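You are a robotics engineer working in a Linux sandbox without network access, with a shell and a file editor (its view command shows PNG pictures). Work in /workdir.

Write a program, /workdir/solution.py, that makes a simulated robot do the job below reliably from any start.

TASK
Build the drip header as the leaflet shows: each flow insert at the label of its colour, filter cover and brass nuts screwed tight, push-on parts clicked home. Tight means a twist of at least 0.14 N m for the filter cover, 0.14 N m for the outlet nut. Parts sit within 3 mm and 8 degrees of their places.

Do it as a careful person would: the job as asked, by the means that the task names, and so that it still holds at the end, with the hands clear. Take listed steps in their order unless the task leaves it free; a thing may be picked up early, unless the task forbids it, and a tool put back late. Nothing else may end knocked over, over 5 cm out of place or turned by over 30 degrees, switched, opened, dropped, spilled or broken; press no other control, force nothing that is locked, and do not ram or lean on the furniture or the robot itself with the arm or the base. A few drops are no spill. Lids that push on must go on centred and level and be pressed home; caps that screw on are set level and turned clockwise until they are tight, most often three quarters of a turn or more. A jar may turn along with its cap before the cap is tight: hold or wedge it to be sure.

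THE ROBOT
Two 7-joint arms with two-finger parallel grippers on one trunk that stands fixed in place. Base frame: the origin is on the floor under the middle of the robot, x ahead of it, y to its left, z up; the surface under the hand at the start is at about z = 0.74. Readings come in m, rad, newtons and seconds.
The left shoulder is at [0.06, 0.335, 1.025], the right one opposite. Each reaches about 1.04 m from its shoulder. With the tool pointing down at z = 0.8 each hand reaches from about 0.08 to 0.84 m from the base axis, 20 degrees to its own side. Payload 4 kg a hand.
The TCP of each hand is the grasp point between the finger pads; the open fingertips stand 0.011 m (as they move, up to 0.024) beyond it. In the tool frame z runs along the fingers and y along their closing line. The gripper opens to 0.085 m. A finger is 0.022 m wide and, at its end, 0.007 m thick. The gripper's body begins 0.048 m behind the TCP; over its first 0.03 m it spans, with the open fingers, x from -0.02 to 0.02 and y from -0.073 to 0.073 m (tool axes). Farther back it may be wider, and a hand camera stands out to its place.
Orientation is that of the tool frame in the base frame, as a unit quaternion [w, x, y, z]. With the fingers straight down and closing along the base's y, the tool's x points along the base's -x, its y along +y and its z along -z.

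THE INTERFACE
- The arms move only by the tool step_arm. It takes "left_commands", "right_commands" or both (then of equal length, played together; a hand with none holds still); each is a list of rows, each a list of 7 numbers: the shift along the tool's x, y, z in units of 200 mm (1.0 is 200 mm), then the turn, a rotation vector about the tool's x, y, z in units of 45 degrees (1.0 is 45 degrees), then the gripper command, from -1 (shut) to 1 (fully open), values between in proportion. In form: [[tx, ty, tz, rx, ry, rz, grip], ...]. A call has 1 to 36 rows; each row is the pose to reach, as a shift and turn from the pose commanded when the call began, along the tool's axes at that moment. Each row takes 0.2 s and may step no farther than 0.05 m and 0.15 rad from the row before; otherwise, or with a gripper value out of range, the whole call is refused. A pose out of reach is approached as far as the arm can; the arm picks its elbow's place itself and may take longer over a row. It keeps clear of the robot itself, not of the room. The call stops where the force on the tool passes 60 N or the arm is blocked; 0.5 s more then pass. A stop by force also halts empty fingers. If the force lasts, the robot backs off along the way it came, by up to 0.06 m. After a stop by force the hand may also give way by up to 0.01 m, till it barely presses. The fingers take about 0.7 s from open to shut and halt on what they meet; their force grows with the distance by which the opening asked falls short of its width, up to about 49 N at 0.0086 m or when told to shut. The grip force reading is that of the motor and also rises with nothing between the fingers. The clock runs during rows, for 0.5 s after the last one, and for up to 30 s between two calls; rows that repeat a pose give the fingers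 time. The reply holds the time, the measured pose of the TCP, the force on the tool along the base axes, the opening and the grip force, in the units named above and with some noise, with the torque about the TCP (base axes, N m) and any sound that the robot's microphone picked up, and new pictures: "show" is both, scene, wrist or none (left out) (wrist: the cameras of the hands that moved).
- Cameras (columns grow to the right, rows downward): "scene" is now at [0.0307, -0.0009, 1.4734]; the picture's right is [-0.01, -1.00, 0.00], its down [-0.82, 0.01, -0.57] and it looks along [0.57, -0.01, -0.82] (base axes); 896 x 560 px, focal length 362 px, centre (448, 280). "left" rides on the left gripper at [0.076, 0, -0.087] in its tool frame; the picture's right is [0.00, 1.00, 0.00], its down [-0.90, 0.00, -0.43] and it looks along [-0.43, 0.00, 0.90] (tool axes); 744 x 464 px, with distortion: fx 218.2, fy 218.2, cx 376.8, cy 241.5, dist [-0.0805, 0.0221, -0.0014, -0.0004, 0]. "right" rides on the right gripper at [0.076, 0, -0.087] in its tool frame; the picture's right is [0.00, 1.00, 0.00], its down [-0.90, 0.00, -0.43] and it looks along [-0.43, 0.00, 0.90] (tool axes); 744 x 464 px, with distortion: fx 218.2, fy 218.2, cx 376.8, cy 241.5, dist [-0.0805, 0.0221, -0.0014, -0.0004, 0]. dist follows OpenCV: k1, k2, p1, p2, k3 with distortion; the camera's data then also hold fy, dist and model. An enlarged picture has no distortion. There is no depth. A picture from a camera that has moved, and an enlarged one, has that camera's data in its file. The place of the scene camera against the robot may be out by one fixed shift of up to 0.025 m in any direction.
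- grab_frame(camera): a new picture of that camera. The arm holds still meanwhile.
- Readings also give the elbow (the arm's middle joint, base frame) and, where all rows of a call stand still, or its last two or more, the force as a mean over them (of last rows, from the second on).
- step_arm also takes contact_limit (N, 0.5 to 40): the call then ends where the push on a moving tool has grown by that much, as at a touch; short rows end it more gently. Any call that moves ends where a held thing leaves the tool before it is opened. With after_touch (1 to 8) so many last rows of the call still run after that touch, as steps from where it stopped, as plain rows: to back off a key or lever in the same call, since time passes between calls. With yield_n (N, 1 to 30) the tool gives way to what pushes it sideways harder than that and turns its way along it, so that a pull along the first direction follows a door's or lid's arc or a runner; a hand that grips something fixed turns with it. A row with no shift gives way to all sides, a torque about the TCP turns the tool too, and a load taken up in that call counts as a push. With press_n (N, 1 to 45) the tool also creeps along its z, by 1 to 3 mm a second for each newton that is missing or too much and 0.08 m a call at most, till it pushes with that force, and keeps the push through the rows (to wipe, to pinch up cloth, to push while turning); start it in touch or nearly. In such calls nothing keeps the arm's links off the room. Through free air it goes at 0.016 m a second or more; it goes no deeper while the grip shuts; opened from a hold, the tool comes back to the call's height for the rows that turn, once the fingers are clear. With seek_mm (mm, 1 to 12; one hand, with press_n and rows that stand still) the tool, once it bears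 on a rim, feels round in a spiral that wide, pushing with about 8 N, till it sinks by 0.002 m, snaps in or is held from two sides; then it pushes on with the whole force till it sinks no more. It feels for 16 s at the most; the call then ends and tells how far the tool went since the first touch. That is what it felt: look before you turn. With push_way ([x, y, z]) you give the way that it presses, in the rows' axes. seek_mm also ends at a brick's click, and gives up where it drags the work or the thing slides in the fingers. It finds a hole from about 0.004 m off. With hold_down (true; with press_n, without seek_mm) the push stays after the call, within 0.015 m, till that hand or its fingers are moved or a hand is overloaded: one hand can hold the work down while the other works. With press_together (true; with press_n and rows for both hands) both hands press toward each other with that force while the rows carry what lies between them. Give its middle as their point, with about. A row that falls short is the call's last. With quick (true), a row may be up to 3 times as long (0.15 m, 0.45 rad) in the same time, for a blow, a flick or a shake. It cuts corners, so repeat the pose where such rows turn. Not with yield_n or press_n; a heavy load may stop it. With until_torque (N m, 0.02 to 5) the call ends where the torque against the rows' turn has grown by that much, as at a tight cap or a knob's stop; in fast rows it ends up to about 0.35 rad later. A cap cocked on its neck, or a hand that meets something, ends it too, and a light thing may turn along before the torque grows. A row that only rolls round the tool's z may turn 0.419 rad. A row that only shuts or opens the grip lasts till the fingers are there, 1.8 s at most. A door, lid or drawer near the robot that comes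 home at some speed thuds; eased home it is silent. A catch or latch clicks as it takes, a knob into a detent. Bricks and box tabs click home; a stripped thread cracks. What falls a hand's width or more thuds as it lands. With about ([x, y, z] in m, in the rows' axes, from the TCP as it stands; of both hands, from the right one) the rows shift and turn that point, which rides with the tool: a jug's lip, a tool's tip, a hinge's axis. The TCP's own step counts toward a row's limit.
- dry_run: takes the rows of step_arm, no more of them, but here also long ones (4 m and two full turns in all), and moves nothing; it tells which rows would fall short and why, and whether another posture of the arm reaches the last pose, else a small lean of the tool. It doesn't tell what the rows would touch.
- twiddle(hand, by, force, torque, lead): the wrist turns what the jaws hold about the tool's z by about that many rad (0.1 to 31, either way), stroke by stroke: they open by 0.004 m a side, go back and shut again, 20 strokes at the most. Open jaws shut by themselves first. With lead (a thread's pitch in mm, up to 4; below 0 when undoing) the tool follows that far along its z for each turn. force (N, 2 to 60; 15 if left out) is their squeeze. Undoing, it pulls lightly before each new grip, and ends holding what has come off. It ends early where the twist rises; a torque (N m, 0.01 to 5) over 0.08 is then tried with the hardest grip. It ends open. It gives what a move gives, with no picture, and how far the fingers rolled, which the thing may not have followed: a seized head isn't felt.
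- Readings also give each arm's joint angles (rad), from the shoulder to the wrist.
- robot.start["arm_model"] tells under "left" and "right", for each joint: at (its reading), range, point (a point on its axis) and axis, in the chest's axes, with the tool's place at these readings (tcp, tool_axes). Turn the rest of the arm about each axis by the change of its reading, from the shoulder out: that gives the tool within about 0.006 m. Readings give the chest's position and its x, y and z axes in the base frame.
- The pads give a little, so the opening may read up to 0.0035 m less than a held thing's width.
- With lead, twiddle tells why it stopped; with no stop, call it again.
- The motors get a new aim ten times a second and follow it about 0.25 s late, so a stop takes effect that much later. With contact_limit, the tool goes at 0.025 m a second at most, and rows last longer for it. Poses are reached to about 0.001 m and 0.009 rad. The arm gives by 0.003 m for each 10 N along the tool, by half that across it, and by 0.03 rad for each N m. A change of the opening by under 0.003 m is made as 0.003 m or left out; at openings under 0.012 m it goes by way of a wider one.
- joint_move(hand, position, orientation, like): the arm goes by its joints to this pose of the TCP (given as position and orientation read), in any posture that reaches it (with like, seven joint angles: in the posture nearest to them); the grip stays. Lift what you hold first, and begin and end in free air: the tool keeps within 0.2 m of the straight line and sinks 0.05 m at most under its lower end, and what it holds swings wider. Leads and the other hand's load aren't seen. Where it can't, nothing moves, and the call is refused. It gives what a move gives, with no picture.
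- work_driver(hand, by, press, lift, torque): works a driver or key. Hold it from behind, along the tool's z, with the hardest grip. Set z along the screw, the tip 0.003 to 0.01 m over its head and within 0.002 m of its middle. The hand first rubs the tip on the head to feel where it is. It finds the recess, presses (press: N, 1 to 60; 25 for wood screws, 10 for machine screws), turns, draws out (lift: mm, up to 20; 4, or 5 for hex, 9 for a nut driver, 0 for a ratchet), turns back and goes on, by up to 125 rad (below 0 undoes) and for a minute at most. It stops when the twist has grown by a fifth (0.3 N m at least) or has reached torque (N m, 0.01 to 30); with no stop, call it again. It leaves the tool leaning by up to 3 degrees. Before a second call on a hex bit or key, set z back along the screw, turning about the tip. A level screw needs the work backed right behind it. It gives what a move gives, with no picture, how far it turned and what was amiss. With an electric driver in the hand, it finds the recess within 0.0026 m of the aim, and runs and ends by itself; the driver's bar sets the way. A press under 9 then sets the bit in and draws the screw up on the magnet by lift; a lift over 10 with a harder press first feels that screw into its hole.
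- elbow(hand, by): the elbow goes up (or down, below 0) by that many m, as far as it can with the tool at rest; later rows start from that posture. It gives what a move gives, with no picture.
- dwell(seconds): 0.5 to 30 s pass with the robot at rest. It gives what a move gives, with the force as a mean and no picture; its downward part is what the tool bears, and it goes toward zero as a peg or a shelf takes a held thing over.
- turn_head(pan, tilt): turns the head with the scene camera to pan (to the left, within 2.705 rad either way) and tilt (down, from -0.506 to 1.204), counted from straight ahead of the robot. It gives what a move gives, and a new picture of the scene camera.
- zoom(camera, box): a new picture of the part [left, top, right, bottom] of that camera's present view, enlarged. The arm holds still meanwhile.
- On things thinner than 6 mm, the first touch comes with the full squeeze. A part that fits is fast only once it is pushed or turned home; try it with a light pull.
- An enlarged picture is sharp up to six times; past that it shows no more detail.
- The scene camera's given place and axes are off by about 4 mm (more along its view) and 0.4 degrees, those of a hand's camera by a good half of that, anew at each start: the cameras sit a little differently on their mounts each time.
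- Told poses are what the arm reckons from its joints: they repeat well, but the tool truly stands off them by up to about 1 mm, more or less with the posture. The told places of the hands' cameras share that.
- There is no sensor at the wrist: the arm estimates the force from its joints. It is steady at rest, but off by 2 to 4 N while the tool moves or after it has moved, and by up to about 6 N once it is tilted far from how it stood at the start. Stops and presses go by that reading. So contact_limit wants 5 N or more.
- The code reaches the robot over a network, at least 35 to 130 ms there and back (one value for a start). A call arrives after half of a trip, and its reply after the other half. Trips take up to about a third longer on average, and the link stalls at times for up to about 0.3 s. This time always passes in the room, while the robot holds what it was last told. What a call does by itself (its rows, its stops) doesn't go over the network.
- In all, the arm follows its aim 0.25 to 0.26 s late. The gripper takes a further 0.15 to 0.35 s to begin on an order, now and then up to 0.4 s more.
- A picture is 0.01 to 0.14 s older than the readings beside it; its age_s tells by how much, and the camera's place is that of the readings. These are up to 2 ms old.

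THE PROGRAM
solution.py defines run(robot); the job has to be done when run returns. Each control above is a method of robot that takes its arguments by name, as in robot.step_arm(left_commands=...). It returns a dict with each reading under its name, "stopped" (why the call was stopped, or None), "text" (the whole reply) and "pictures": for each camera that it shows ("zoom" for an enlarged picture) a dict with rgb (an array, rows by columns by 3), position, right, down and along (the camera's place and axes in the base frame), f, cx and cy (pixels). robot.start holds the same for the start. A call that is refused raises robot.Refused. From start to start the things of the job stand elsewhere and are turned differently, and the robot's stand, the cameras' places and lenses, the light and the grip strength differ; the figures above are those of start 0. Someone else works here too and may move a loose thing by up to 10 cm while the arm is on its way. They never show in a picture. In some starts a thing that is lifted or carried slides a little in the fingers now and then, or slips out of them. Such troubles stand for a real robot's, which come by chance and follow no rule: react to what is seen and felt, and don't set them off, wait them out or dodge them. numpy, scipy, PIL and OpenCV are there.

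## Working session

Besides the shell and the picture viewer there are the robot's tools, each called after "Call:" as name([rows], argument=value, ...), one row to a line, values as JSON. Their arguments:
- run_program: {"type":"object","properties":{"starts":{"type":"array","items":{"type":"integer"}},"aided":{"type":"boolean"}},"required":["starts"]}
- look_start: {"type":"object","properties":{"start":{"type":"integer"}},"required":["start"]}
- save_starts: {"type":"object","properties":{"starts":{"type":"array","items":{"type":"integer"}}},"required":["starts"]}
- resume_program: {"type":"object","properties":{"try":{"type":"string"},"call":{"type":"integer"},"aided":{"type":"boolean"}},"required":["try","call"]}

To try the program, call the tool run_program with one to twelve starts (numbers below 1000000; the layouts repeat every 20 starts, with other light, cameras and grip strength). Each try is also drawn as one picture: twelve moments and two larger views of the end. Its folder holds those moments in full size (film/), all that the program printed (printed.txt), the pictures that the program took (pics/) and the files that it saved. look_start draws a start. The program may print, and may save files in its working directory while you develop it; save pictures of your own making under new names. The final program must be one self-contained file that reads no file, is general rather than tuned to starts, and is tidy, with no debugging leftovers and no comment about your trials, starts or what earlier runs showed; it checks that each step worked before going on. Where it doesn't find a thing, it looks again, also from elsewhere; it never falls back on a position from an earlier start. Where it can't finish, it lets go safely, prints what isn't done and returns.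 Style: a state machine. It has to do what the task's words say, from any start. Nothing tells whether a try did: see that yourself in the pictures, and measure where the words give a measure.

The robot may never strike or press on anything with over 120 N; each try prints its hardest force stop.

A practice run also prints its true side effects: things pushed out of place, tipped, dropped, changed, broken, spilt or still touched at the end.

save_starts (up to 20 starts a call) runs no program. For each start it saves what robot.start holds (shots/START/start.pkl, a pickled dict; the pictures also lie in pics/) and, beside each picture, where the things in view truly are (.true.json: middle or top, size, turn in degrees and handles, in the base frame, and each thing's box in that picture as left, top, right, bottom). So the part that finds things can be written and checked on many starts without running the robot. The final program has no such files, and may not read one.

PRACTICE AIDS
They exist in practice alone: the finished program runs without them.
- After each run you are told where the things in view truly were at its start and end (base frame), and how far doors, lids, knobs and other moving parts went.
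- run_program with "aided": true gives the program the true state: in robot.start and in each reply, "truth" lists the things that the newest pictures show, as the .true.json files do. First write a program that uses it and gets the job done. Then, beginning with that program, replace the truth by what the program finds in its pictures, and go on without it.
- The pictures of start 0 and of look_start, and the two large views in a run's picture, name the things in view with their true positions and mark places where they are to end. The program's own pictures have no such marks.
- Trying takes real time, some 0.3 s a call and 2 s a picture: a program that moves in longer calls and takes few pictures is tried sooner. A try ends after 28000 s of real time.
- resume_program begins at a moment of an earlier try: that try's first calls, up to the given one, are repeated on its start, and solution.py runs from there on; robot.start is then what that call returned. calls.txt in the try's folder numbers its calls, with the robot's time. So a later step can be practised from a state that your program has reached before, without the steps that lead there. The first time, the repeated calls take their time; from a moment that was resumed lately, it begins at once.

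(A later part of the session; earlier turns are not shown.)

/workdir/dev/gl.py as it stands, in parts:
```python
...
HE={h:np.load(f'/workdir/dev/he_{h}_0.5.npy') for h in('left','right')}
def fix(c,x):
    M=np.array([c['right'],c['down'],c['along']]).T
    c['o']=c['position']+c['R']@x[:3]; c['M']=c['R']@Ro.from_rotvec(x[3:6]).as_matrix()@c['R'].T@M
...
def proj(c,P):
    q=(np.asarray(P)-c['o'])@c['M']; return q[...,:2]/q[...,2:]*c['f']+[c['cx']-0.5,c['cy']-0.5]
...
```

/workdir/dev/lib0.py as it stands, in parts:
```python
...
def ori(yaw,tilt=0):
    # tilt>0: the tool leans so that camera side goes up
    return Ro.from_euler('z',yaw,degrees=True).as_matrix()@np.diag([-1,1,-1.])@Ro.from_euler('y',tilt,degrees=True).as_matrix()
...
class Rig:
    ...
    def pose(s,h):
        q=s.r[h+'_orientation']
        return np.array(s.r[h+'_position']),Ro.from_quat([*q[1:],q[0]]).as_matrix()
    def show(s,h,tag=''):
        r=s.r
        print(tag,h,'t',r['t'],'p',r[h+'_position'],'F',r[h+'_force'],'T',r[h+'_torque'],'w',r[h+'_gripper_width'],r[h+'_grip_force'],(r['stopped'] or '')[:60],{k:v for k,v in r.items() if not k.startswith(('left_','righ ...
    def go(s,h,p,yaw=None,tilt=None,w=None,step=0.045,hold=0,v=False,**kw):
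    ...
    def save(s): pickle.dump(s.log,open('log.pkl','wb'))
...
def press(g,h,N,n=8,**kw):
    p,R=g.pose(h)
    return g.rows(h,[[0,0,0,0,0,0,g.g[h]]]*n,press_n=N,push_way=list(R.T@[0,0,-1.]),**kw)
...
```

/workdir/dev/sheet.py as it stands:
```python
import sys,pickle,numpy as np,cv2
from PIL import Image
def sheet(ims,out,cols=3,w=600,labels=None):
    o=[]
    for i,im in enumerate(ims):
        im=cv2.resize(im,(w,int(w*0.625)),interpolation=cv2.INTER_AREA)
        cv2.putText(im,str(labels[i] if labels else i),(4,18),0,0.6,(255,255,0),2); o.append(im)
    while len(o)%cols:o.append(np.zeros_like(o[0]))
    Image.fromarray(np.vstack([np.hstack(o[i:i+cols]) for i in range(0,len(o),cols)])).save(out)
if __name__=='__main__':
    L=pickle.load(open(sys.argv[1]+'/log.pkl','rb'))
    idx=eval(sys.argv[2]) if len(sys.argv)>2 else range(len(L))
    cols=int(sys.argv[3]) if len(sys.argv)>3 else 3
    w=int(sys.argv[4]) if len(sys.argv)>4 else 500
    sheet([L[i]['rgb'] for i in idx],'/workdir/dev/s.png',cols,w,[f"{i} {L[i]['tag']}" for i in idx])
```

View /workdir/dev/s1.png

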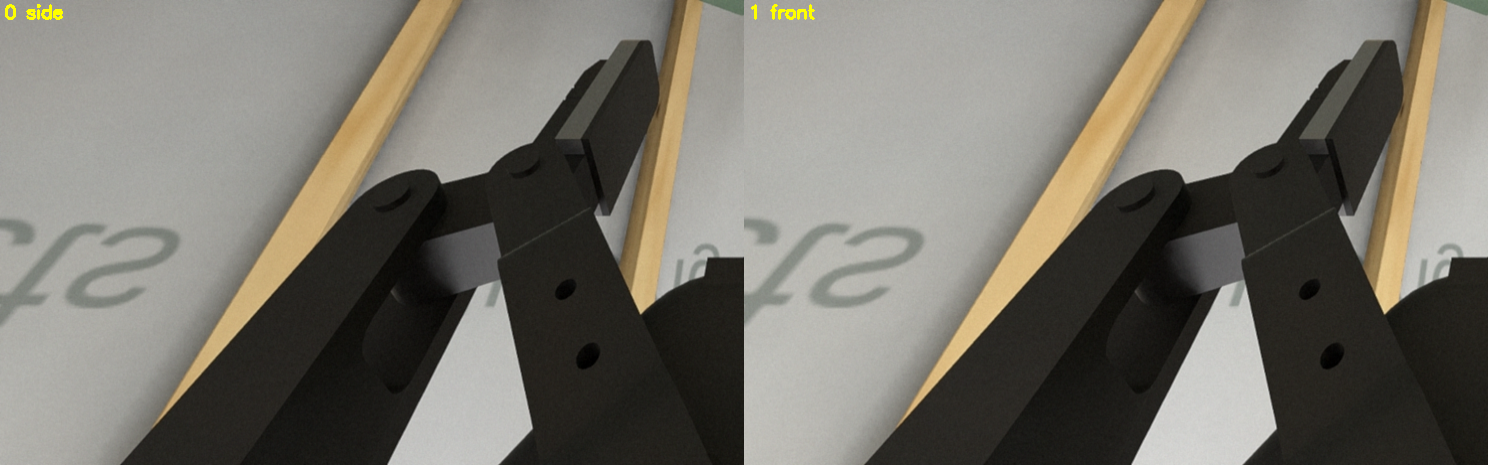

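View /workdir/dev/s.png

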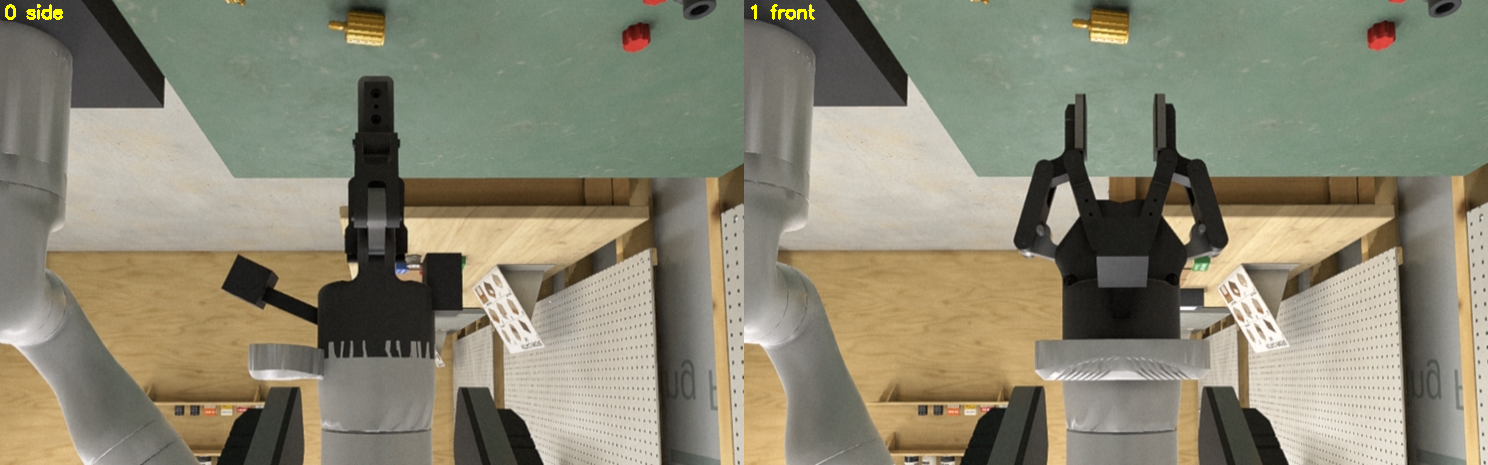

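```bash
cd /workdir/dev && cat > g4.py <<'E'
from gl import *
import json
from lib0 import ori
K=pickle.load(open('/workdir/runs/008_start0/log.pkl','rb'))
ims=[]
for i,yaw in((0,0),(1,-90)):
    c=K[i];fix(c,HE['left']);R=ori(yaw);p=np.array([0.45,-0.1,0.95])
    a=np.arange(-0.11,0.11,0.0003);z=np.arange(-0.19,0.04,0.0003)
    A,Z=np.meshgrid(a,z)
    T=np.stack([A,0*A,Z],-1) if i==0 else np.stack([0*A,A,Z],-1)
    uv=proj(c,p+T@R.T).astype('f4');im=cv2.remap(c['rgb'],uv[...,0],uv[...,1],cv2.INTER_CUBIC)
    im=(255*(im/255.)**0.6).astype('uint8')
    for v in range(-100,110,20):
        x=int((v/1000+0.11)/0.0003);cv2.line(im,(x,0),(x,999),(0,255,255),1);cv2.putText(im,str(v),(x,12),0,0.45,(255,0,0),1)
    for v in range(-180,40,20):
        y=int((v/1000+0.19)/0.0003);cv2.line(im,(0,y),(999,y),(0,255,255),1);cv2.putText(im,str(v),(0,y),0,0.45,(255,0,0),1)
    ims.append(im)
Image.fromarray(np.hstack(ims)).save('s.png')
for s in range(20):
    d=pickle.load(open(f'/workdir/shots/{s}/start.pkl','rb'));c=d['pictures']['scene'];c['o']=c['position'];c['M']=np.array([c['right'],c['down'],c['along']]).T
    T=json.load(open(f'/workdir/shots/{s}/pics/000_scene.true.json'))['things']
    def bp(uv,z):
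        r=np.c_[(np.atleast_2d(uv)-[c['cx']-.5,c['cy']-.5])/c['f'],np.ones(len(np.atleast_2d(uv)))]@c['M'].T;return c['o']+r*((z-c['o'][2])/r[:,2])[:,None]
    off=np.median([t['centre']-bp([(t['box'][0]+t['box'][2])/2,(t['box'][1]+t['box'][3])/2],t['centre'][2])[0] for t in T],0)
    hsv=cv2.cvtColor(c['rgb'],cv2.COLOR_RGB2HSV);o=[]
    for lo,hi in(((100,90,60),(120,255,255)),((3,130,90),(12,255,255))):
        m=cv2.morphologyEx(cv2.inRange(hsv,lo,hi),cv2.MORPH_CLOSE,np.ones((3,3)));n,l,st,ce=cv2.connectedComponentsWithStats(m)
        P=bp(ce,0.752)+off
        ok=[k for k in range(1,n) if 0.4<P[k,0]<0.8 and abs(P[k,1])<0.35 and st[k,2]>14 and st[k,2]<32 and st[k,3]<14 and (not o or abs(np.linalg.norm(P[k]-o[0])-0.18)<0.012)]
        if ok:o.append(P[max(ok,key=lambda k:st[k,4])])
    if len(o)<2: print(s,'?',o);continue
    v=(o[0]-o[1])[:2];v/=np.linalg.norm(v);u=np.array([v[1],-v[0]]);O=(o[0]+o[1])[:2]/2+u*0.029
    D=lambda a,b:[round(np.linalg.norm(O+u*a+v*b-[0.06,y]),3) for y in(0.335,-0.335)]
    print(s,'off',off[:2].round(3),'O',O.round(3),'yaw',np.degrees(np.arctan2(u[1],u[0])).round(1),'filt',*D(.098,.185),'cart',*D(.098,.125),'gauge',*D(.098,0),'vent',*D(.098,-.12),'st1',*D(.052,.09))
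E
python3 g4.py
```

```text
0 off [0.009 0.005] O [ 0.623 -0.065] yaw 1.2 filt 0.691 0.801 cart 0.713 0.769 gauge 0.771 0.715 vent 0.841 0.681 st1 0.686 0.712
1 off [ 0.007 -0.002] O [ 0.625 -0.014] yaw 0.2 filt 0.682 0.833 cart 0.699 0.798 gauge 0.749 0.736 vent 0.812 0.693 st1 0.669 0.741
2 off [ 0.001 -0.007] O [ 0.625 -0.017] yaw 0.5 filt 0.682 0.831 cart 0.7 0.797 gauge 0.751 0.736 vent 0.815 0.693 st1 0.67 0.739
3 off [-0.021  0.016] O [ 0.624 -0.017] yaw -0.2 filt 0.683 0.832 cart 0.7 0.797 gauge 0.75 0.735 vent 0.813 0.691 st1 0.67 0.739
4 off [ 0.006 -0.016] O [ 0.673 -0.116] yaw 0.0 filt 0.759 0.818 cart 0.782 0.79 gauge 0.842 0.744 vent 0.912 0.718 st1 0.756 0.733
5 off [-0.016 -0.008] O [0.625 0.035] yaw 0.0 filt 0.673 0.865 cart 0.686 0.827 gauge 0.728 0.759 vent 0.785 0.709 st1 0.652 0.77
6 ? [array([ 0.6445, -0.1067,  0.752 ])]
7 ? [array([ 0.5937, -0.152 ,  0.752 ])]
8 off [ 0.007 -0.003] O [ 0.673 -0.015] yaw -0.4 filt 0.731 0.872 cart 0.747 0.839 gauge 0.793 0.779 vent 0.852 0.737 st1 0.714 0.781
9 ? [array([0.5936, 0.0256, 0.752 ])]
10 off [-0.    -0.013] O [ 0.623 -0.015] yaw 0.0 filt 0.682 0.832 cart 0.699 0.797 gauge 0.748 0.735 vent 0.812 0.691 st1 0.668 0.739
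11 off [0.011 0.003] O [ 0.624 -0.065] yaw 0.2 filt 0.695 0.803 cart 0.716 0.771 gauge 0.773 0.715 vent 0.842 0.679 st1 0.689 0.713
12 off [-0.003 -0.014] O [ 0.723 -0.114] yaw -0.8 filt 0.808 0.864 cart 0.829 0.837 gauge 0.884 0.792 vent 0.95 0.766 st1 0.802 0.78
13 off [0.01  0.014] O [ 0.625 -0.015] yaw -0.2 filt 0.684 0.834 cart 0.701 0.799 gauge 0.75 0.736 vent 0.813 0.692 st1 0.67 0.741
14 off [-0.015 -0.013] O [ 0.624 -0.067] yaw -0.3 filt 0.698 0.803 cart 0.718 0.77 gauge 0.775 0.714 vent 0.843 0.678 st1 0.691 0.713
15 ? [array([ 0.5936, -0.158 ,  0.752 ])]
16 ? [array([ 0.6471, -0.1537,  0.752 ])]
17 ? [array([ 0.6442, -0.1011,  0.752 ])]
18 off [0.008 0.012] O [ 0.622 -0.014] yaw -0.4 filt 0.682 0.832 cart 0.698 0.797 gauge 0.747 0.734 vent 0.81 0.689 st1 0.667 0.739
19 off [-0.007  0.008] O [ 0.625 -0.017] yaw -0.0 filt 0.684 0.832 cart 0.701 0.797 gauge 0.751 0.735 vent 0.814 0.692 st1 0.67 0.74
```

View /workdir/dev/s.png

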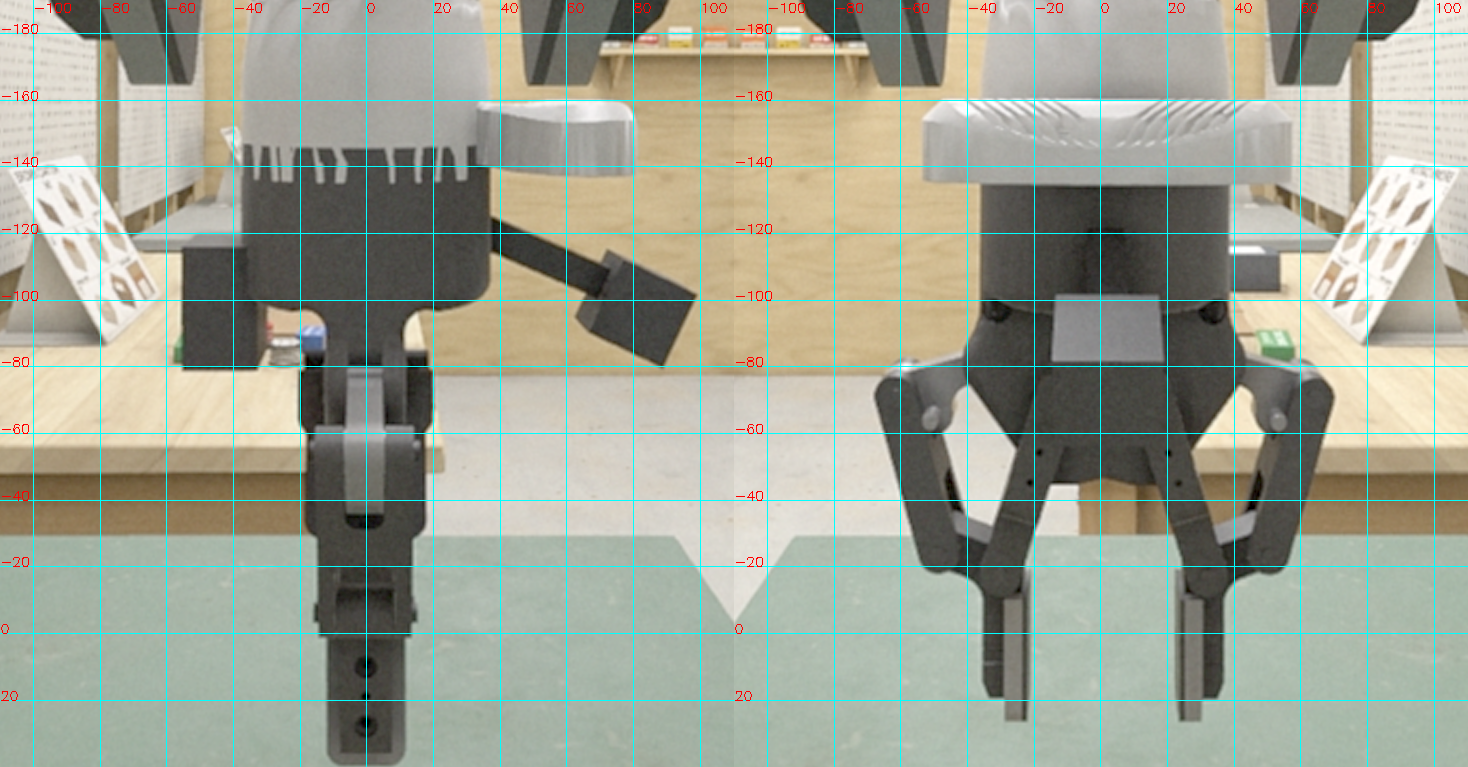

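```bash
mkdir -p /workdir/src && cd /workdir
cat > src/a_geom.py <<'E'
import itertools
import math
from dataclasses import dataclass, field, replace

import cv2
import numpy as np
from scipy.ndimage import map_coordinates
from scipy.spatial.transform import Rotation

MM = 0.001
TABLE_Z = 0.74
UP = np.array([0.0, 0.0, 1.0])
HANDS = ("left", "right")


# ---------------------------------------------------------------- geometry

def unit(v):
    return v / np.maximum(np.linalg.norm(v, axis=-1, keepdims=True), 1e-12)


def heading(degrees):
    """The level unit vector that points this many degrees left of straight ahead."""
    a = np.radians(degrees)
    return np.stack([np.cos(a), np.sin(a), np.zeros_like(a)], axis=-1)


def bearing(v):
    return np.degrees(np.arctan2(v[..., 1], v[..., 0]))


def wrap(degrees):
    return (degrees + 180.0) % 360.0 - 180.0


def turn(rotation_vector):
    return Rotation.from_rotvec(rotation_vector).as_matrix()


def tool_axes(yaw, tilt):
    """The tool's axes (columns) with the closing line level.

    At yaw 0 the hand camera is on the robot's side; a positive tilt raises the camera's side.
    """
    yaw, tilt = np.broadcast_arrays(np.asarray(yaw, float), np.radians(tilt))
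    ahead, c, s = heading(yaw), np.cos(tilt)[..., None], np.sin(tilt)[..., None]
    return np.stack([-c * ahead + s * UP, heading(yaw + 90.0), -s * ahead - c * UP], axis=-1)


def across(axis):
    """Two unit vectors square to the axis and to each other."""
    first = unit(np.cross(axis, UP if abs(axis[2]) < 0.9 else [1.0, 0.0, 0.0]))
    return first, np.cross(axis, first)


def ring(axis, count):
    """Unit vectors evenly round the axis."""
    first, second = across(axis)
    angles = np.arange(count)[:, None] * 2.0 * np.pi / count
    return np.cos(angles) * first + np.sin(angles) * second


def box_points(low, high, spacing):
    """Points on the faces of a box."""
    ticks = [np.linspace(a, b, int(np.ceil((b - a) / spacing)) + 1) for a, b in zip(low, high)]
    grid = np.stack(np.meshgrid(*ticks), axis=-1).reshape(-1, 3)
    return grid[np.any(np.isclose(grid, low) | np.isclose(grid, high), axis=1)]


@dataclass(frozen=True, eq=False)
class Pose:
    """A pose of the TCP; yaw and tilt are in degrees."""
    p: np.ndarray
    yaw: float
    tilt: float

    @property
    def axes(self):
        return tool_axes(self.yaw, self.tilt)

    def shifted(self, by):
        return Pose(self.p + by, self.yaw, self.tilt)

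    def raised(self, by):
        return self.shifted(by * UP)

    def to_base(self, points):
        return self.p + points @ self.axes.T


class Trouble(Exception):
    """A step did not go as planned."""
E
cat > src/c_arm.py <<'E'
# ---------------------------------------------------------------- the gripper's shape

FULL_OPENING = 0.085
PAD_HALF_WIDTH = 0.011
PAD_LENGTH = 0.0375
CAMERA_PLACE = np.array([0.076, 0.0, -0.087])
HAND_BOXES = MM * np.array([
    [(-20, -42, -100), (20, 42, -46)],       # palm
    [(-38, -38, -260), (38, 38, -97)],       # wrist
    [(62, -17, -116), (90, 17, -80)],        # camera
    [(85, -17, -110), (100, 17, -88)],
    [(-56, -20, -116), (-32, 20, -78)],      # block opposite the camera
    [(35, -52, -162), (82, 52, -136)]])      # housing above the camera


def fingertip(opening):
    """How far beyond the TCP the fingertips stand; they swing on links of 57 mm."""
    swing = opening / 2.0 / 0.05715 - 0.094
    return 0.05715 * math.sqrt(1.0 - swing * swing) - 0.0324


def finger_boxes(opening):
    """Boxes round the pads, fingers and links, in the tool frame."""
    shapes = [(11, 0, 7, -38, 0), (11, 5, 14, -40, -6), (15, 2, 18, -48, -33),
              (15, 2, 33, -60, -41), (19, -2, 40, -80, -58), (20, -8, 46, -104, -78)]
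    boxes = []
    for half, inner, outer, back, front in MM * np.array(shapes):
        z0, z1 = fingertip(opening) + back, fingertip(opening) + front
        y0, y1 = opening / 2.0 + inner, min(opening / 2.0 + outer, 0.076)
        boxes += [[(-half, y0, z0), (half, y1, z1)], [(-half, -y1, z0), (half, -y0, z1)]]
    return np.array(boxes)


def hand_points(opening):
    """Points on the whole hand, in the tool frame; densest at the fingertips."""
    fingers = finger_boxes(opening)
    return np.vstack([box_points(*box, 0.0056) for box in fingers[:4]]
                     + [box_points(*box, 0.011) for box in fingers[4:]]
                     + [box_points(*box, 0.02) for box in HAND_BOXES])


# ---------------------------------------------------------------- one arm

class Arm:
    """Moves one arm and knows which poses suit it."""

    def __init__(self, link, name):
        self.link, self.name = link, name
        self.side = 1.0 if name == "left" else -1.0
        model = link.robot.start["arm_model"][name]
        joints = np.array(model["point"])
        self.shoulder = joints[1] + link.robot.start["chest position"]
        self.upper = np.linalg.norm(joints[3] - joints[1])
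        self.fore = np.linalg.norm(joints[5] - joints[3])
        self.hand = np.linalg.norm(model["tcp"] - joints[5])
        self.grip = self.width
        self.camera_shift = np.zeros(3)
        self.aim = self.measured()

    def reading(self, what):
        return self.link.last[f"{self.name}_{what}"]

    @property
    def width(self):
        return self.reading("gripper_width")

    def measured(self):
        w, x, y, z = self.reading("orientation")
        return np.array(self.reading("position")), Rotation.from_quat([x, y, z, w]).as_matrix()

    @property
    def pose(self):
        p, axes = self.measured()
        yaw = bearing(axes[:, 1]) - 90.0
        return Pose(p, yaw, math.degrees(math.atan2(axes[2, 0], -axes[2, 2])))

    def strain(self, p, axes):
        """How near the poses are to the arm's limits with the elbow up: under 1 suits it well."""
        z = axes[..., 2]
        wrist = p - self.hand * z
        reach = np.linalg.norm(wrist - self.shoulder, axis=-1)
        out = unit(wrist - self.shoulder)
        hinge = unit(np.cross(UP, out))
        along = (self.upper ** 2 - self.fore ** 2 + reach ** 2) / (2.0 * reach)
        rise = np.sqrt(np.maximum(self.upper ** 2 - along ** 2, 0.0))
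        forearm = unit((reach - along)[..., None] * out - rise[..., None] * np.cross(out, hinge))
        bend_axis = unit(np.cross(forearm, z))

        def angle(a, b):
            return np.degrees(np.arccos(np.clip(np.sum(a * b, axis=-1), -1.0, 1.0)))

        bend = angle(forearm, z)
        return np.max([
            1.0 + (reach - (self.upper + self.fore - 0.012)) / 0.06,
            1.0 + (0.33 - reach) / 0.15,
            1.0 + (bend - 102.0) / 60.0,
            1.0 + (28.0 - bend) / 60.0,
            1.0 + (angle(bend_axis, hinge) - 80.0) / 100.0,
            1.0 + (40.0 - angle(bend_axis, axes[..., 1])) / 120.0,
            1.0 + (0.25 - wrist[..., 0]) / 0.25,
            1.0 + (np.abs(wrist[..., 1]) - 0.58) / 0.25], axis=0)

    def suits(self, *poses, limit=1.0):
        return all(self.strain(pose.p, pose.axes) <= limit for pose in poses)

    def _polar(self, pose):
        """Distance and bearing from the shoulder, height, yaw against that bearing, tilt."""
        offset = pose.p - self.shoulder
        return np.array([np.hypot(*offset[:2]), bearing(offset), pose.p[2],
                         (pose.yaw - bearing(offset)) % 360.0, pose.tilt])

    def _from_polar(self, polar):
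        radius, angle, z, spin, tilt = polar
        p = self.shoulder + radius * heading(angle)
        return Pose(np.array([p[0], p[1], z]), angle + spin, tilt)

    def sweep(self, start, end):
        """Row-sized steps round the shoulder, which never wind the wrist past its stop."""
        a, b = self._polar(start), self._polar(end)
        d = b - a
        length = np.linalg.norm([d[0], max(a[0], b[0]) * math.radians(d[1]), d[2]])
        count = int(max(length / 0.04, math.hypot(d[1] + d[3], d[4]) / 7.5)) + 1
        return [self._from_polar(a + d * k / count) for k in range(1, count + 1)]

    def drawn_in(self, pose, radius):
        """The pose with the tool upright, at this distance from the shoulder."""
        polar = self._polar(pose)
        return self._from_polar([radius, polar[1], polar[2], np.clip(polar[3], 45.0, 315.0), 0.0])

    def line(self, end, step=0.04):
        """Row-sized steps on the straight line to a pose nearby."""
        start = self.pose
        d, spin, lean = end.p - start.p, wrap(end.yaw - start.yaw), end.tilt - start.tilt
        count = int(max(np.linalg.norm(d) / step, math.hypot(spin, lean) / 7.0)) + 1
        return [Pose(start.p + d * f, start.yaw + spin * f, start.tilt + lean * f)
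                for f in np.arange(1, count + 1) / count]

    def _send(self, poses, **options):
        p, axes = self.aim
        grip = float(np.clip(2.0 * self.grip / FULL_OPENING - 1.0, -1.0, 1.0))
        rows = [[*(axes.T @ (pose.p - p) / 0.2),
                 *(Rotation.from_matrix(axes.T @ pose.axes).as_rotvec() / (np.pi / 4)), grip]
                for pose in poses]
        reply = self.link.call("step_arm", **{f"{self.name}_commands": rows}, **options)
        if reply["stopped"] or "out of reach" in reply["text"] or "press_n" in options:
            self.aim = self.measured()
        else:
            self.aim = (poses[-1].p, poses[-1].axes)
        return reply

    def follow(self, poses, **options):
        """Goes through the poses; raises Trouble where the arm does not get to the last."""
        for first in range(0, len(poses), 22):
            reply = self._send(poses[first:first + 22], **options)
            if reply["stopped"]:
                raise Trouble(f"the {self.name} arm was stopped: {reply['stopped']}")
            if "out of reach" in reply["text"]:
                raise Trouble(f"the {self.name} arm did not reach its pose")

    def settle(self, pose, step=0.04, within=0.3 * MM):
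        """Goes straight to the pose and takes out what error is left."""
        self.follow(self.line(pose, step) + [pose] * 2)
        for _ in range(3):
            p, axes = self.measured()
            askew = Rotation.from_matrix(axes.T @ pose.axes).magnitude()
            if np.linalg.norm(p - pose.p) < within and askew < 0.006:
                break
            self.aim = (p, axes)
            self.follow(self.line(pose) + [pose])

    def still(self, count=1, **options):
        """Rows that keep the pose, for the fingers or for a press."""
        grip = float(np.clip(2.0 * self.grip / FULL_OPENING - 1.0, -1.0, 1.0))
        reply = self.link.call("step_arm", **{f"{self.name}_commands": [[0.0] * 6 + [grip]] * count},
                               **options)
        if reply["stopped"] or "press_n" in options:
            self.aim = self.measured()
        return reply

    def set_grip(self, opening):
        self.grip = opening
        self.still()

    def feel_down(self, distance, limit=6.0):
        """Lowers the tool until it touches; tells whether it did."""
        p, axes = self.aim
        grip = float(np.clip(2.0 * self.grip / FULL_OPENING - 1.0, -1.0, 1.0))
        count = min(int(distance / 0.003) + 1, 36)
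        rows = [[*(-axes[2] * distance * k / count / 0.2), 0.0, 0.0, 0.0, grip]
                for k in range(1, count + 1)]
        reply = self.link.call("step_arm", **{f"{self.name}_commands": rows}, contact_limit=limit)
        self.aim = self.measured() if reply["stopped"] else (p - distance * UP, axes)
        return bool(reply["stopped"])

    def press_down(self, force, rows=8, **options):
        return self.still(rows, press_n=force, push_way=list(-self.aim[1][2]), **options)

    @property
    def rest_pose(self):
        return Pose(np.array([0.34, 0.50 * self.side, 1.02]), 110.0 * self.side, 0.0)

    def unwind(self):
        """Goes by the joints to the rest pose, with the elbow up and the wrist in mid range."""
        x, y, z, w = Rotation.from_matrix(self.rest_pose.axes).as_quat()
        self.link.call("joint_move", hand=self.name, position=list(self.rest_pose.p),
                       orientation=[w, x, y, z], like=[-0.5, 0.1, 0.0, 1.6, 0.0, 1.4, 1.7])
        self.aim = self.measured()


class Link:
    """The robot's controls, with the latest readings and the sounds heard."""

    def __init__(self, robot):
        self.robot, self.last, self.sounds = robot, robot.start, []

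    def call(self, control, **arguments):
        try:
            reply = getattr(self.robot, control)(**arguments)
        except self.robot.Refused as refusal:
            raise Trouble(f"{control} was refused: {refusal}") from refusal
        if "left_position" in reply:
            self.last = reply
        if reply.get("heard"):
            self.sounds.append(str(reply["heard"]))
        return reply
E
cat > dev/core0.py <<'E'
for f in('a_geom','c_arm'): exec(compile(open(f'/workdir/src/{f}.py').read(),f'/workdir/src/{f}.py','exec'))
E
cat > solution.py <<'E'
import sys; sys.path.insert(0,'/workdir/dev')
from core0 import *
import pickle,time
np.set_printoptions(precision=4,suppress=True,linewidth=200)
LOG=[]
def zoom(a,P,k,tag):
    p,R=a.measured()
    c=R.T@(np.array(P)-p)-CAMERA_PLACE
    x=c[1];y=c@[-0.902,0,-0.431];z=c@[-0.431,0,0.902]
    u=np.clip(376.8+218.2*x/z,372/k,744-372/k);v=np.clip(241.5+218.2*y/z,232/k,464-232/k)
    r=a.link.call('zoom',camera=a.name,box=[int(u-372/k),int(v-232/k),int(u+372/k),int(v+232/k)])
    z=dict(r['pictures']['zoom']); z.update(hand=a.name,tcp=p,R=R,tag=tag,w=a.width,q=a.reading('joint angles'),elbow=a.reading('elbow'),P=P); z['rgb']=cv2.imencode('.png',z['rgb'])[1]; LOG.append(z)
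def travel(a,goal):
    s=a.pose; z=max(s.p[2],goal.p[2],0.9)
    s1=s.raised(z-s.p[2]);g1=goal.raised(z-goal.p[2])
    for via in([],[a.drawn_in(s1,.52),a.drawn_in(g1,.52)]):
        W=[s,s1,*via,g1,goal];P=[]
        for i in range(len(W)-1): P+=a.sweep(W[i],W[i+1])
        if a.suits(*P,limit=1.12): break
    a.follow(P+[goal]*2)
def view(a,P,D,beta,psi,tilts):
    az=bearing(P-a.shoulder)
    for t in tilts:
        R=tool_axes(az+psi,t);b=math.radians(beta)
        g=Pose(P-R@(CAMERA_PLACE+D*np.array([-math.sin(b),0,math.cos(b)])),az+psi,t)
        if a.suits(g,g.raised(max(0,0.9-g.p[2]))) and g.p[2]>0.835: return g
def run(robot):
    L=Link(robot);A={h:Arm(L,h) for h in HANDS};rng=np.random.default_rng(int(robot.start['left_position'][0]*1e4))
    T=robot.start['truth'];t0=time.time()
    for a in A.values(): a.unwind(); print(a.reading('joint angles'),a.reading('elbow'),L.last['t'])
    r=L.call('turn_head',pan=0.0,tilt=1.0);c=r['pictures']['scene'];z=dict(c);z.update(hand='scene',tag='full');z['rgb']=cv2.imencode('.png',z['rgb'])[1];LOG.append(z)
    k=c['f']/362
    for u in(-1,0):
        for v in(-1,0):
            w,h=int(272*k),int(170*k);x,y=448+u*w,int(280+0*k)+v*h
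            r=L.call('zoom',camera='scene',box=[x,y,x+w,y+h]);z=dict(r['pictures']['zoom']);z.update(hand='scene',tag='tile');z['rgb']=cv2.imencode('.png',z['rgb'])[1];LOG.append(z)
    O={0:(.625,-.065),4:(.675,-.115),5:(.625,.035),6:(.675,-.065),8:(.675,-.015),12:(.725,-.115),16:(.675,-.065),17:(.675,-.065)}
    for h,a in A.items():
        try:
            for psi,t,D in[(60,0,.19),(120,10,.19),(180,25,.19),(240,10,.19),(300,0,.19),(55,-25,.2),(305,-25,.2),(180,40,.27)]:
                P=np.array([0.62,0.04*a.side,0.752]);g=view(a,P,D,15,psi,[t,t+10,t+20])
                if g: travel(a,g);zoom(a,P,1.8,'board')
            for tt in T:
                P=np.array(tt['centre'])
                if P[1]*a.side<0.03*a.side: continue
                for i in range(20):
                    g=view(a,P,0.21,rng.uniform(10,25),rng.uniform(50,310),[0,15,30])
                    if g: travel(a,g);zoom(a,P,3,tt['name']);break
            g=Pose(np.array([0.36,0.33*a.side,0.95]),90*a.side,0);travel(a,g)
            for w in(0.085,0.04):
                a.set_grip(w);zoom(a,g.p+[0,0,-0.0],2.6,'fingers')
            a.set_grip(0.085)
            travel(a,a.rest_pose)
        except Trouble as e: print(e,L.last['text']); a.unwind()
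    pickle.dump((LOG,T),open('log.pkl','wb'));print(len(LOG),time.time()-t0)
E
df -h /workdir | tail -1
```

```text
/dev/vda        252G  1.7G   80G   3% /
```

Call:
run_program(starts=[0,12], aided=true)

```text
start 0: the program ran to its end; ended at 172 s after 88 calls; force stops 0; side effects: none; picture: runs/009_start0/film.png
truly, at the start (base frame, m): filter screen middle [0.664, 0.255, 0.773], turned -122.0 degrees; pressure cartridge middle [0.47, 0.168, 0.758], turned 96.0 degrees; blue flow insert middle [0.568, 0.079, 0.756], turned 79.0 degrees; yellow flow insert middle [0.519, 0.197, 0.756], turned -106.0 degrees; green flow insert middle [0.559, -0.029, 0.756], turned -41.0 degrees; orange flow insert middle [0.404, 0.02, 0.756], turned 162.0 degrees; filter cover middle [0.438, 0.377, 0.763], turned -8.0 degrees; cartridge cap middle [0.675, 0.44, 0.757], turned -65.0 degrees; pressure gauge middle [0.379, 0.215, 0.76], turned 136.0 degrees; air vent middle [0.457, 0.248, 0.751], turned 131.0 degrees; valve handwheel middle [0.439, 0.088, 0.748], turned -2.0 degrees; valve handwheel middle [0.729, -0.304, 0.748], turned 3.0 degrees; valve handwheel middle [0.713, -0.231, 0.748], turned -169.0 degrees; valve handwheel middle [0.416, -0.101, 0.748], turned 69.0 degrees; outlet nut middle [0.515, -0.116, 0.754], turned -11.0 degrees; outlet nut middle [0.35, -0.102, 0.754], turned -9.0 degrees
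truly, at the end (base frame, m): filter screen middle [0.664, 0.255, 0.773], turned -122.0 degrees; pressure cartridge middle [0.47, 0.168, 0.758], turned 96.0 degrees; blue flow insert middle [0.568, 0.079, 0.756], turned 79.0 degrees; yellow flow insert middle [0.519, 0.197, 0.756], turned -106.0 degrees; green flow insert middle [0.559, -0.029, 0.756], turned -41.0 degrees; orange flow insert middle [0.404, 0.02, 0.756], turned 162.0 degrees; filter cover middle [0.438, 0.377, 0.763], turned -8.0 degrees; cartridge cap middle [0.675, 0.44, 0.757], turned -65.0 degrees; pressure gauge middle [0.379, 0.215, 0.76], turned 136.0 degrees; air vent middle [0.457, 0.248, 0.751], turned 131.0 degrees; valve handwheel middle [0.439, 0.088, 0.748], turned -2.0 degrees; valve handwheel middle [0.729, -0.304, 0.748], turned 3.0 degrees; valve handwheel middle [0.713, -0.231, 0.748], turned -169.0 degrees; valve handwheel middle [0.416, -0.101, 0.748], turned 69.0 degrees; outlet nut middle [0.515, -0.116, 0.754], turned -11.0 degrees; outlet nut middle [0.35, -0.102, 0.754], turned -9.0 degrees
[-0.614, 0.087, -0.07, 1.859, 0.009, 1.199, 1.763] [0.0861, 0.3549, 1.444] 3.2
[-0.747, 0.093, -0.215, 1.854, 0.021, 1.199, 1.749] [0.084, -0.36, 1.444] 6.9
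37 106.80645442008972

start 12: the program ran to its end; ended at 194 s after 91 calls; force stops 0; side effects: none; picture: runs/009_start12/film.png
truly, at the start (base frame, m): filter screen middle [0.56, 0.299, 0.773], turned -64.0 degrees; pressure cartridge middle [0.702, 0.381, 0.758], turned 116.0 degrees; blue flow insert middle [0.618, 0.043, 0.762], turned -92.0 degrees; yellow flow insert middle [0.791, 0.226, 0.756], turned 67.0 degrees; green flow insert middle [0.658, -0.123, 0.756], turned -103.0 degrees; orange flow insert middle [0.672, 0.103, 0.756], turned 51.0 degrees; filter cover middle [0.414, 0.169, 0.763], turned 132.0 degrees; cartridge cap middle [0.443, 0.074, 0.757], turned 145.0 degrees; pressure gauge middle [0.47, -0.032, 0.76], turned -121.0 degrees; air vent middle [0.718, 0.224, 0.751], turned 167.0 degrees; valve handwheel middle [0.564, -0.07, 0.748], turned 118.0 degrees; valve handwheel middle [0.536, -0.133, 0.748], turned 75.0 degrees; valve handwheel middle [0.493, -0.286, 0.748], turned -107.0 degrees; valve handwheel middle [0.417, -0.417, 0.748], turned -138.0 degrees; outlet nut middle [0.663, -0.234, 0.755], turned 139.0 degrees; outlet nut middle [0.75, -0.282, 0.754], turned 109.0 degrees
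truly, at the end (base frame, m): filter screen middle [0.56, 0.299, 0.773], turned -64.0 degrees; pressure cartridge middle [0.702, 0.381, 0.758], turned 116.0 degrees; blue flow insert middle [0.618, 0.043, 0.762], turned -92.0 degrees; yellow flow insert middle [0.791, 0.226, 0.756], turned 67.0 degrees; green flow insert middle [0.658, -0.123, 0.756], turned -103.0 degrees; orange flow insert middle [0.672, 0.103, 0.756], turned 51.0 degrees; filter cover middle [0.414, 0.169, 0.763], turned 132.0 degrees; cartridge cap middle [0.443, 0.074, 0.757], turned 145.0 degrees; pressure gauge middle [0.47, -0.032, 0.76], turned -121.0 degrees; air vent middle [0.718, 0.224, 0.751], turned 167.0 degrees; valve handwheel middle [0.564, -0.07, 0.748], turned 118.0 degrees; valve handwheel middle [0.536, -0.133, 0.748], turned 75.0 degrees; valve handwheel middle [0.493, -0.286, 0.748], turned -107.0 degrees; valve handwheel middle [0.417, -0.417, 0.748], turned -138.0 degrees; outlet nut middle [0.663, -0.234, 0.755], turned 139.0 degrees; outlet nut middle [0.75, -0.282, 0.754], turned 109.0 degrees
[-0.616, 0.084, -0.072, 1.862, 0.009, 1.194, 1.763] [0.085, 0.354, 1.4441] 3.2
[-0.641, 0.087, -0.094, 1.859, 0.005, 1.196, 1.766] [0.0859, -0.356, 1.4438] 16.6
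37 114.48679733276367
```

```bash
cd /workdir; cat > dev/data.py <<'E'
import pickle,glob,cv2,numpy as np,sys,re
sys.path.insert(0,'/workdir/dev')
from sheet import sheet
from PIL import Image
np.set_printoptions(precision=4,suppress=True,linewidth=200)
def load(s):
    f=[x for x in sorted(glob.glob(f'/workdir/runs/0[01][901]_start{s}/log.pkl')) if x.split('/')[3][:3] in('009','010','011')][-1]
    L,T=pickle.load(open(f,'rb'))
    for z in L: z['rgb']=cv2.imdecode(z['rgb'],1)
    return L,T
E
cd dev; python3 -c "
from data import *
L,T=load(12)
sheet([z['rgb'] for z in L[:36]],'s.png',6,300,[f'{i} '+z['tag'] for i,z in enumerate(L)])
for z in L[5:]: print(z['hand'],z['tag'],z['tcp'],z['q'],z['elbow'])
" | cut -c1-150 | head -16
```

```text
left board [0.643  0.0535 0.8495] [0.279, 1.019, -0.433, 0.913, 0.38, 1.278, 1.941] [0.4051, 0.237, 1.248]
left board [0.6183 0.082  0.8429] [0.175, 0.878, -0.316, 1.23, 0.093, 0.99, 1.112] [0.378, 0.279, 1.2952]
left board [0.5833 0.0161 0.8436] [0.794, 0.859, 0.349, 1.253, -0.129, 0.99, -1.063] [0.2881, 0.106, 1.2981]
left board [0.6205 0.0124 0.8492] [0.7, 0.997, 0.482, 0.946, -0.419, 1.283, -1.904] [0.3361, 0.1062, 1.2511]
left board [0.5997 0.0289 0.8595] [0.693, 0.792, -0.014, 1.386, 0.543, 0.867, 1.627] [0.294, 0.1431, 1.3201]
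left board [0.6175 0.062  0.8595] [0.564, 0.85, 0.586, 1.395, -0.991, 1.1, -1.34] [0.3331, 0.166, 1.2998]
left filter screen [0.5286 0.2895 0.892 ] [0.424, 0.574, 0.527, 1.67, -0.339, 0.993, -0.058] [0.273, 0.2409, 1.376]
left pressure cartridge [0.7112 0.3822 0.8617] [0.089, 1.011, 0.48, 0.869, -0.415, 1.342, 0.068] [0.4171, 0.3039, 1.246]
left blue flow insert [0.6169 0.0596 0.8775] [0.506, 0.878, 0.131, 1.04, -0.106, 1.232, 1.126] [0.346, 0.1771, 1.293]
left yellow flow insert [0.777  0.2525 0.8614] [0.038, 1.086, 0.112, 0.679, -0.353, 1.278, 1.182] [0.4328, 0.3211, 1.2202]
left orange flow insert [0.672  0.1026 0.8654] [0.585, 1.031, 0.661, 0.874, -0.569, 1.382, -1.482] [0.366, 0.1351, 1.2379]
left filter cover [0.4124 0.1748 0.8755] [0.435, 0.405, 0.037, 1.969, -0.028, 0.766, 1.016] [0.2131, 0.265, 1.4113]
left cartridge cap [0.4429 0.0738 0.8678] [0.7, 0.557, 0.173, 1.728, -0.127, 0.869, 0.354] [0.2341, 0.19, 1.3809]
left air vent [0.7026 0.2503 0.8686] [0.168, 0.965, 0.127, 0.887, -0.112, 1.3, 0.983] [0.402, 0.2769, 1.2641]
left fingers [0.3602 0.3292 0.9505] [0.003, 0.11, 0.012, 2.082, -0.01, 0.955, 1.58] [0.106, 0.335, 1.4431]
left fingers [0.3602 0.3292 0.9505] [0.003, 0.11, 0.012, 2.082, -0.009, 0.955, 1.585] [0.106, 0.335, 1.4431]
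```

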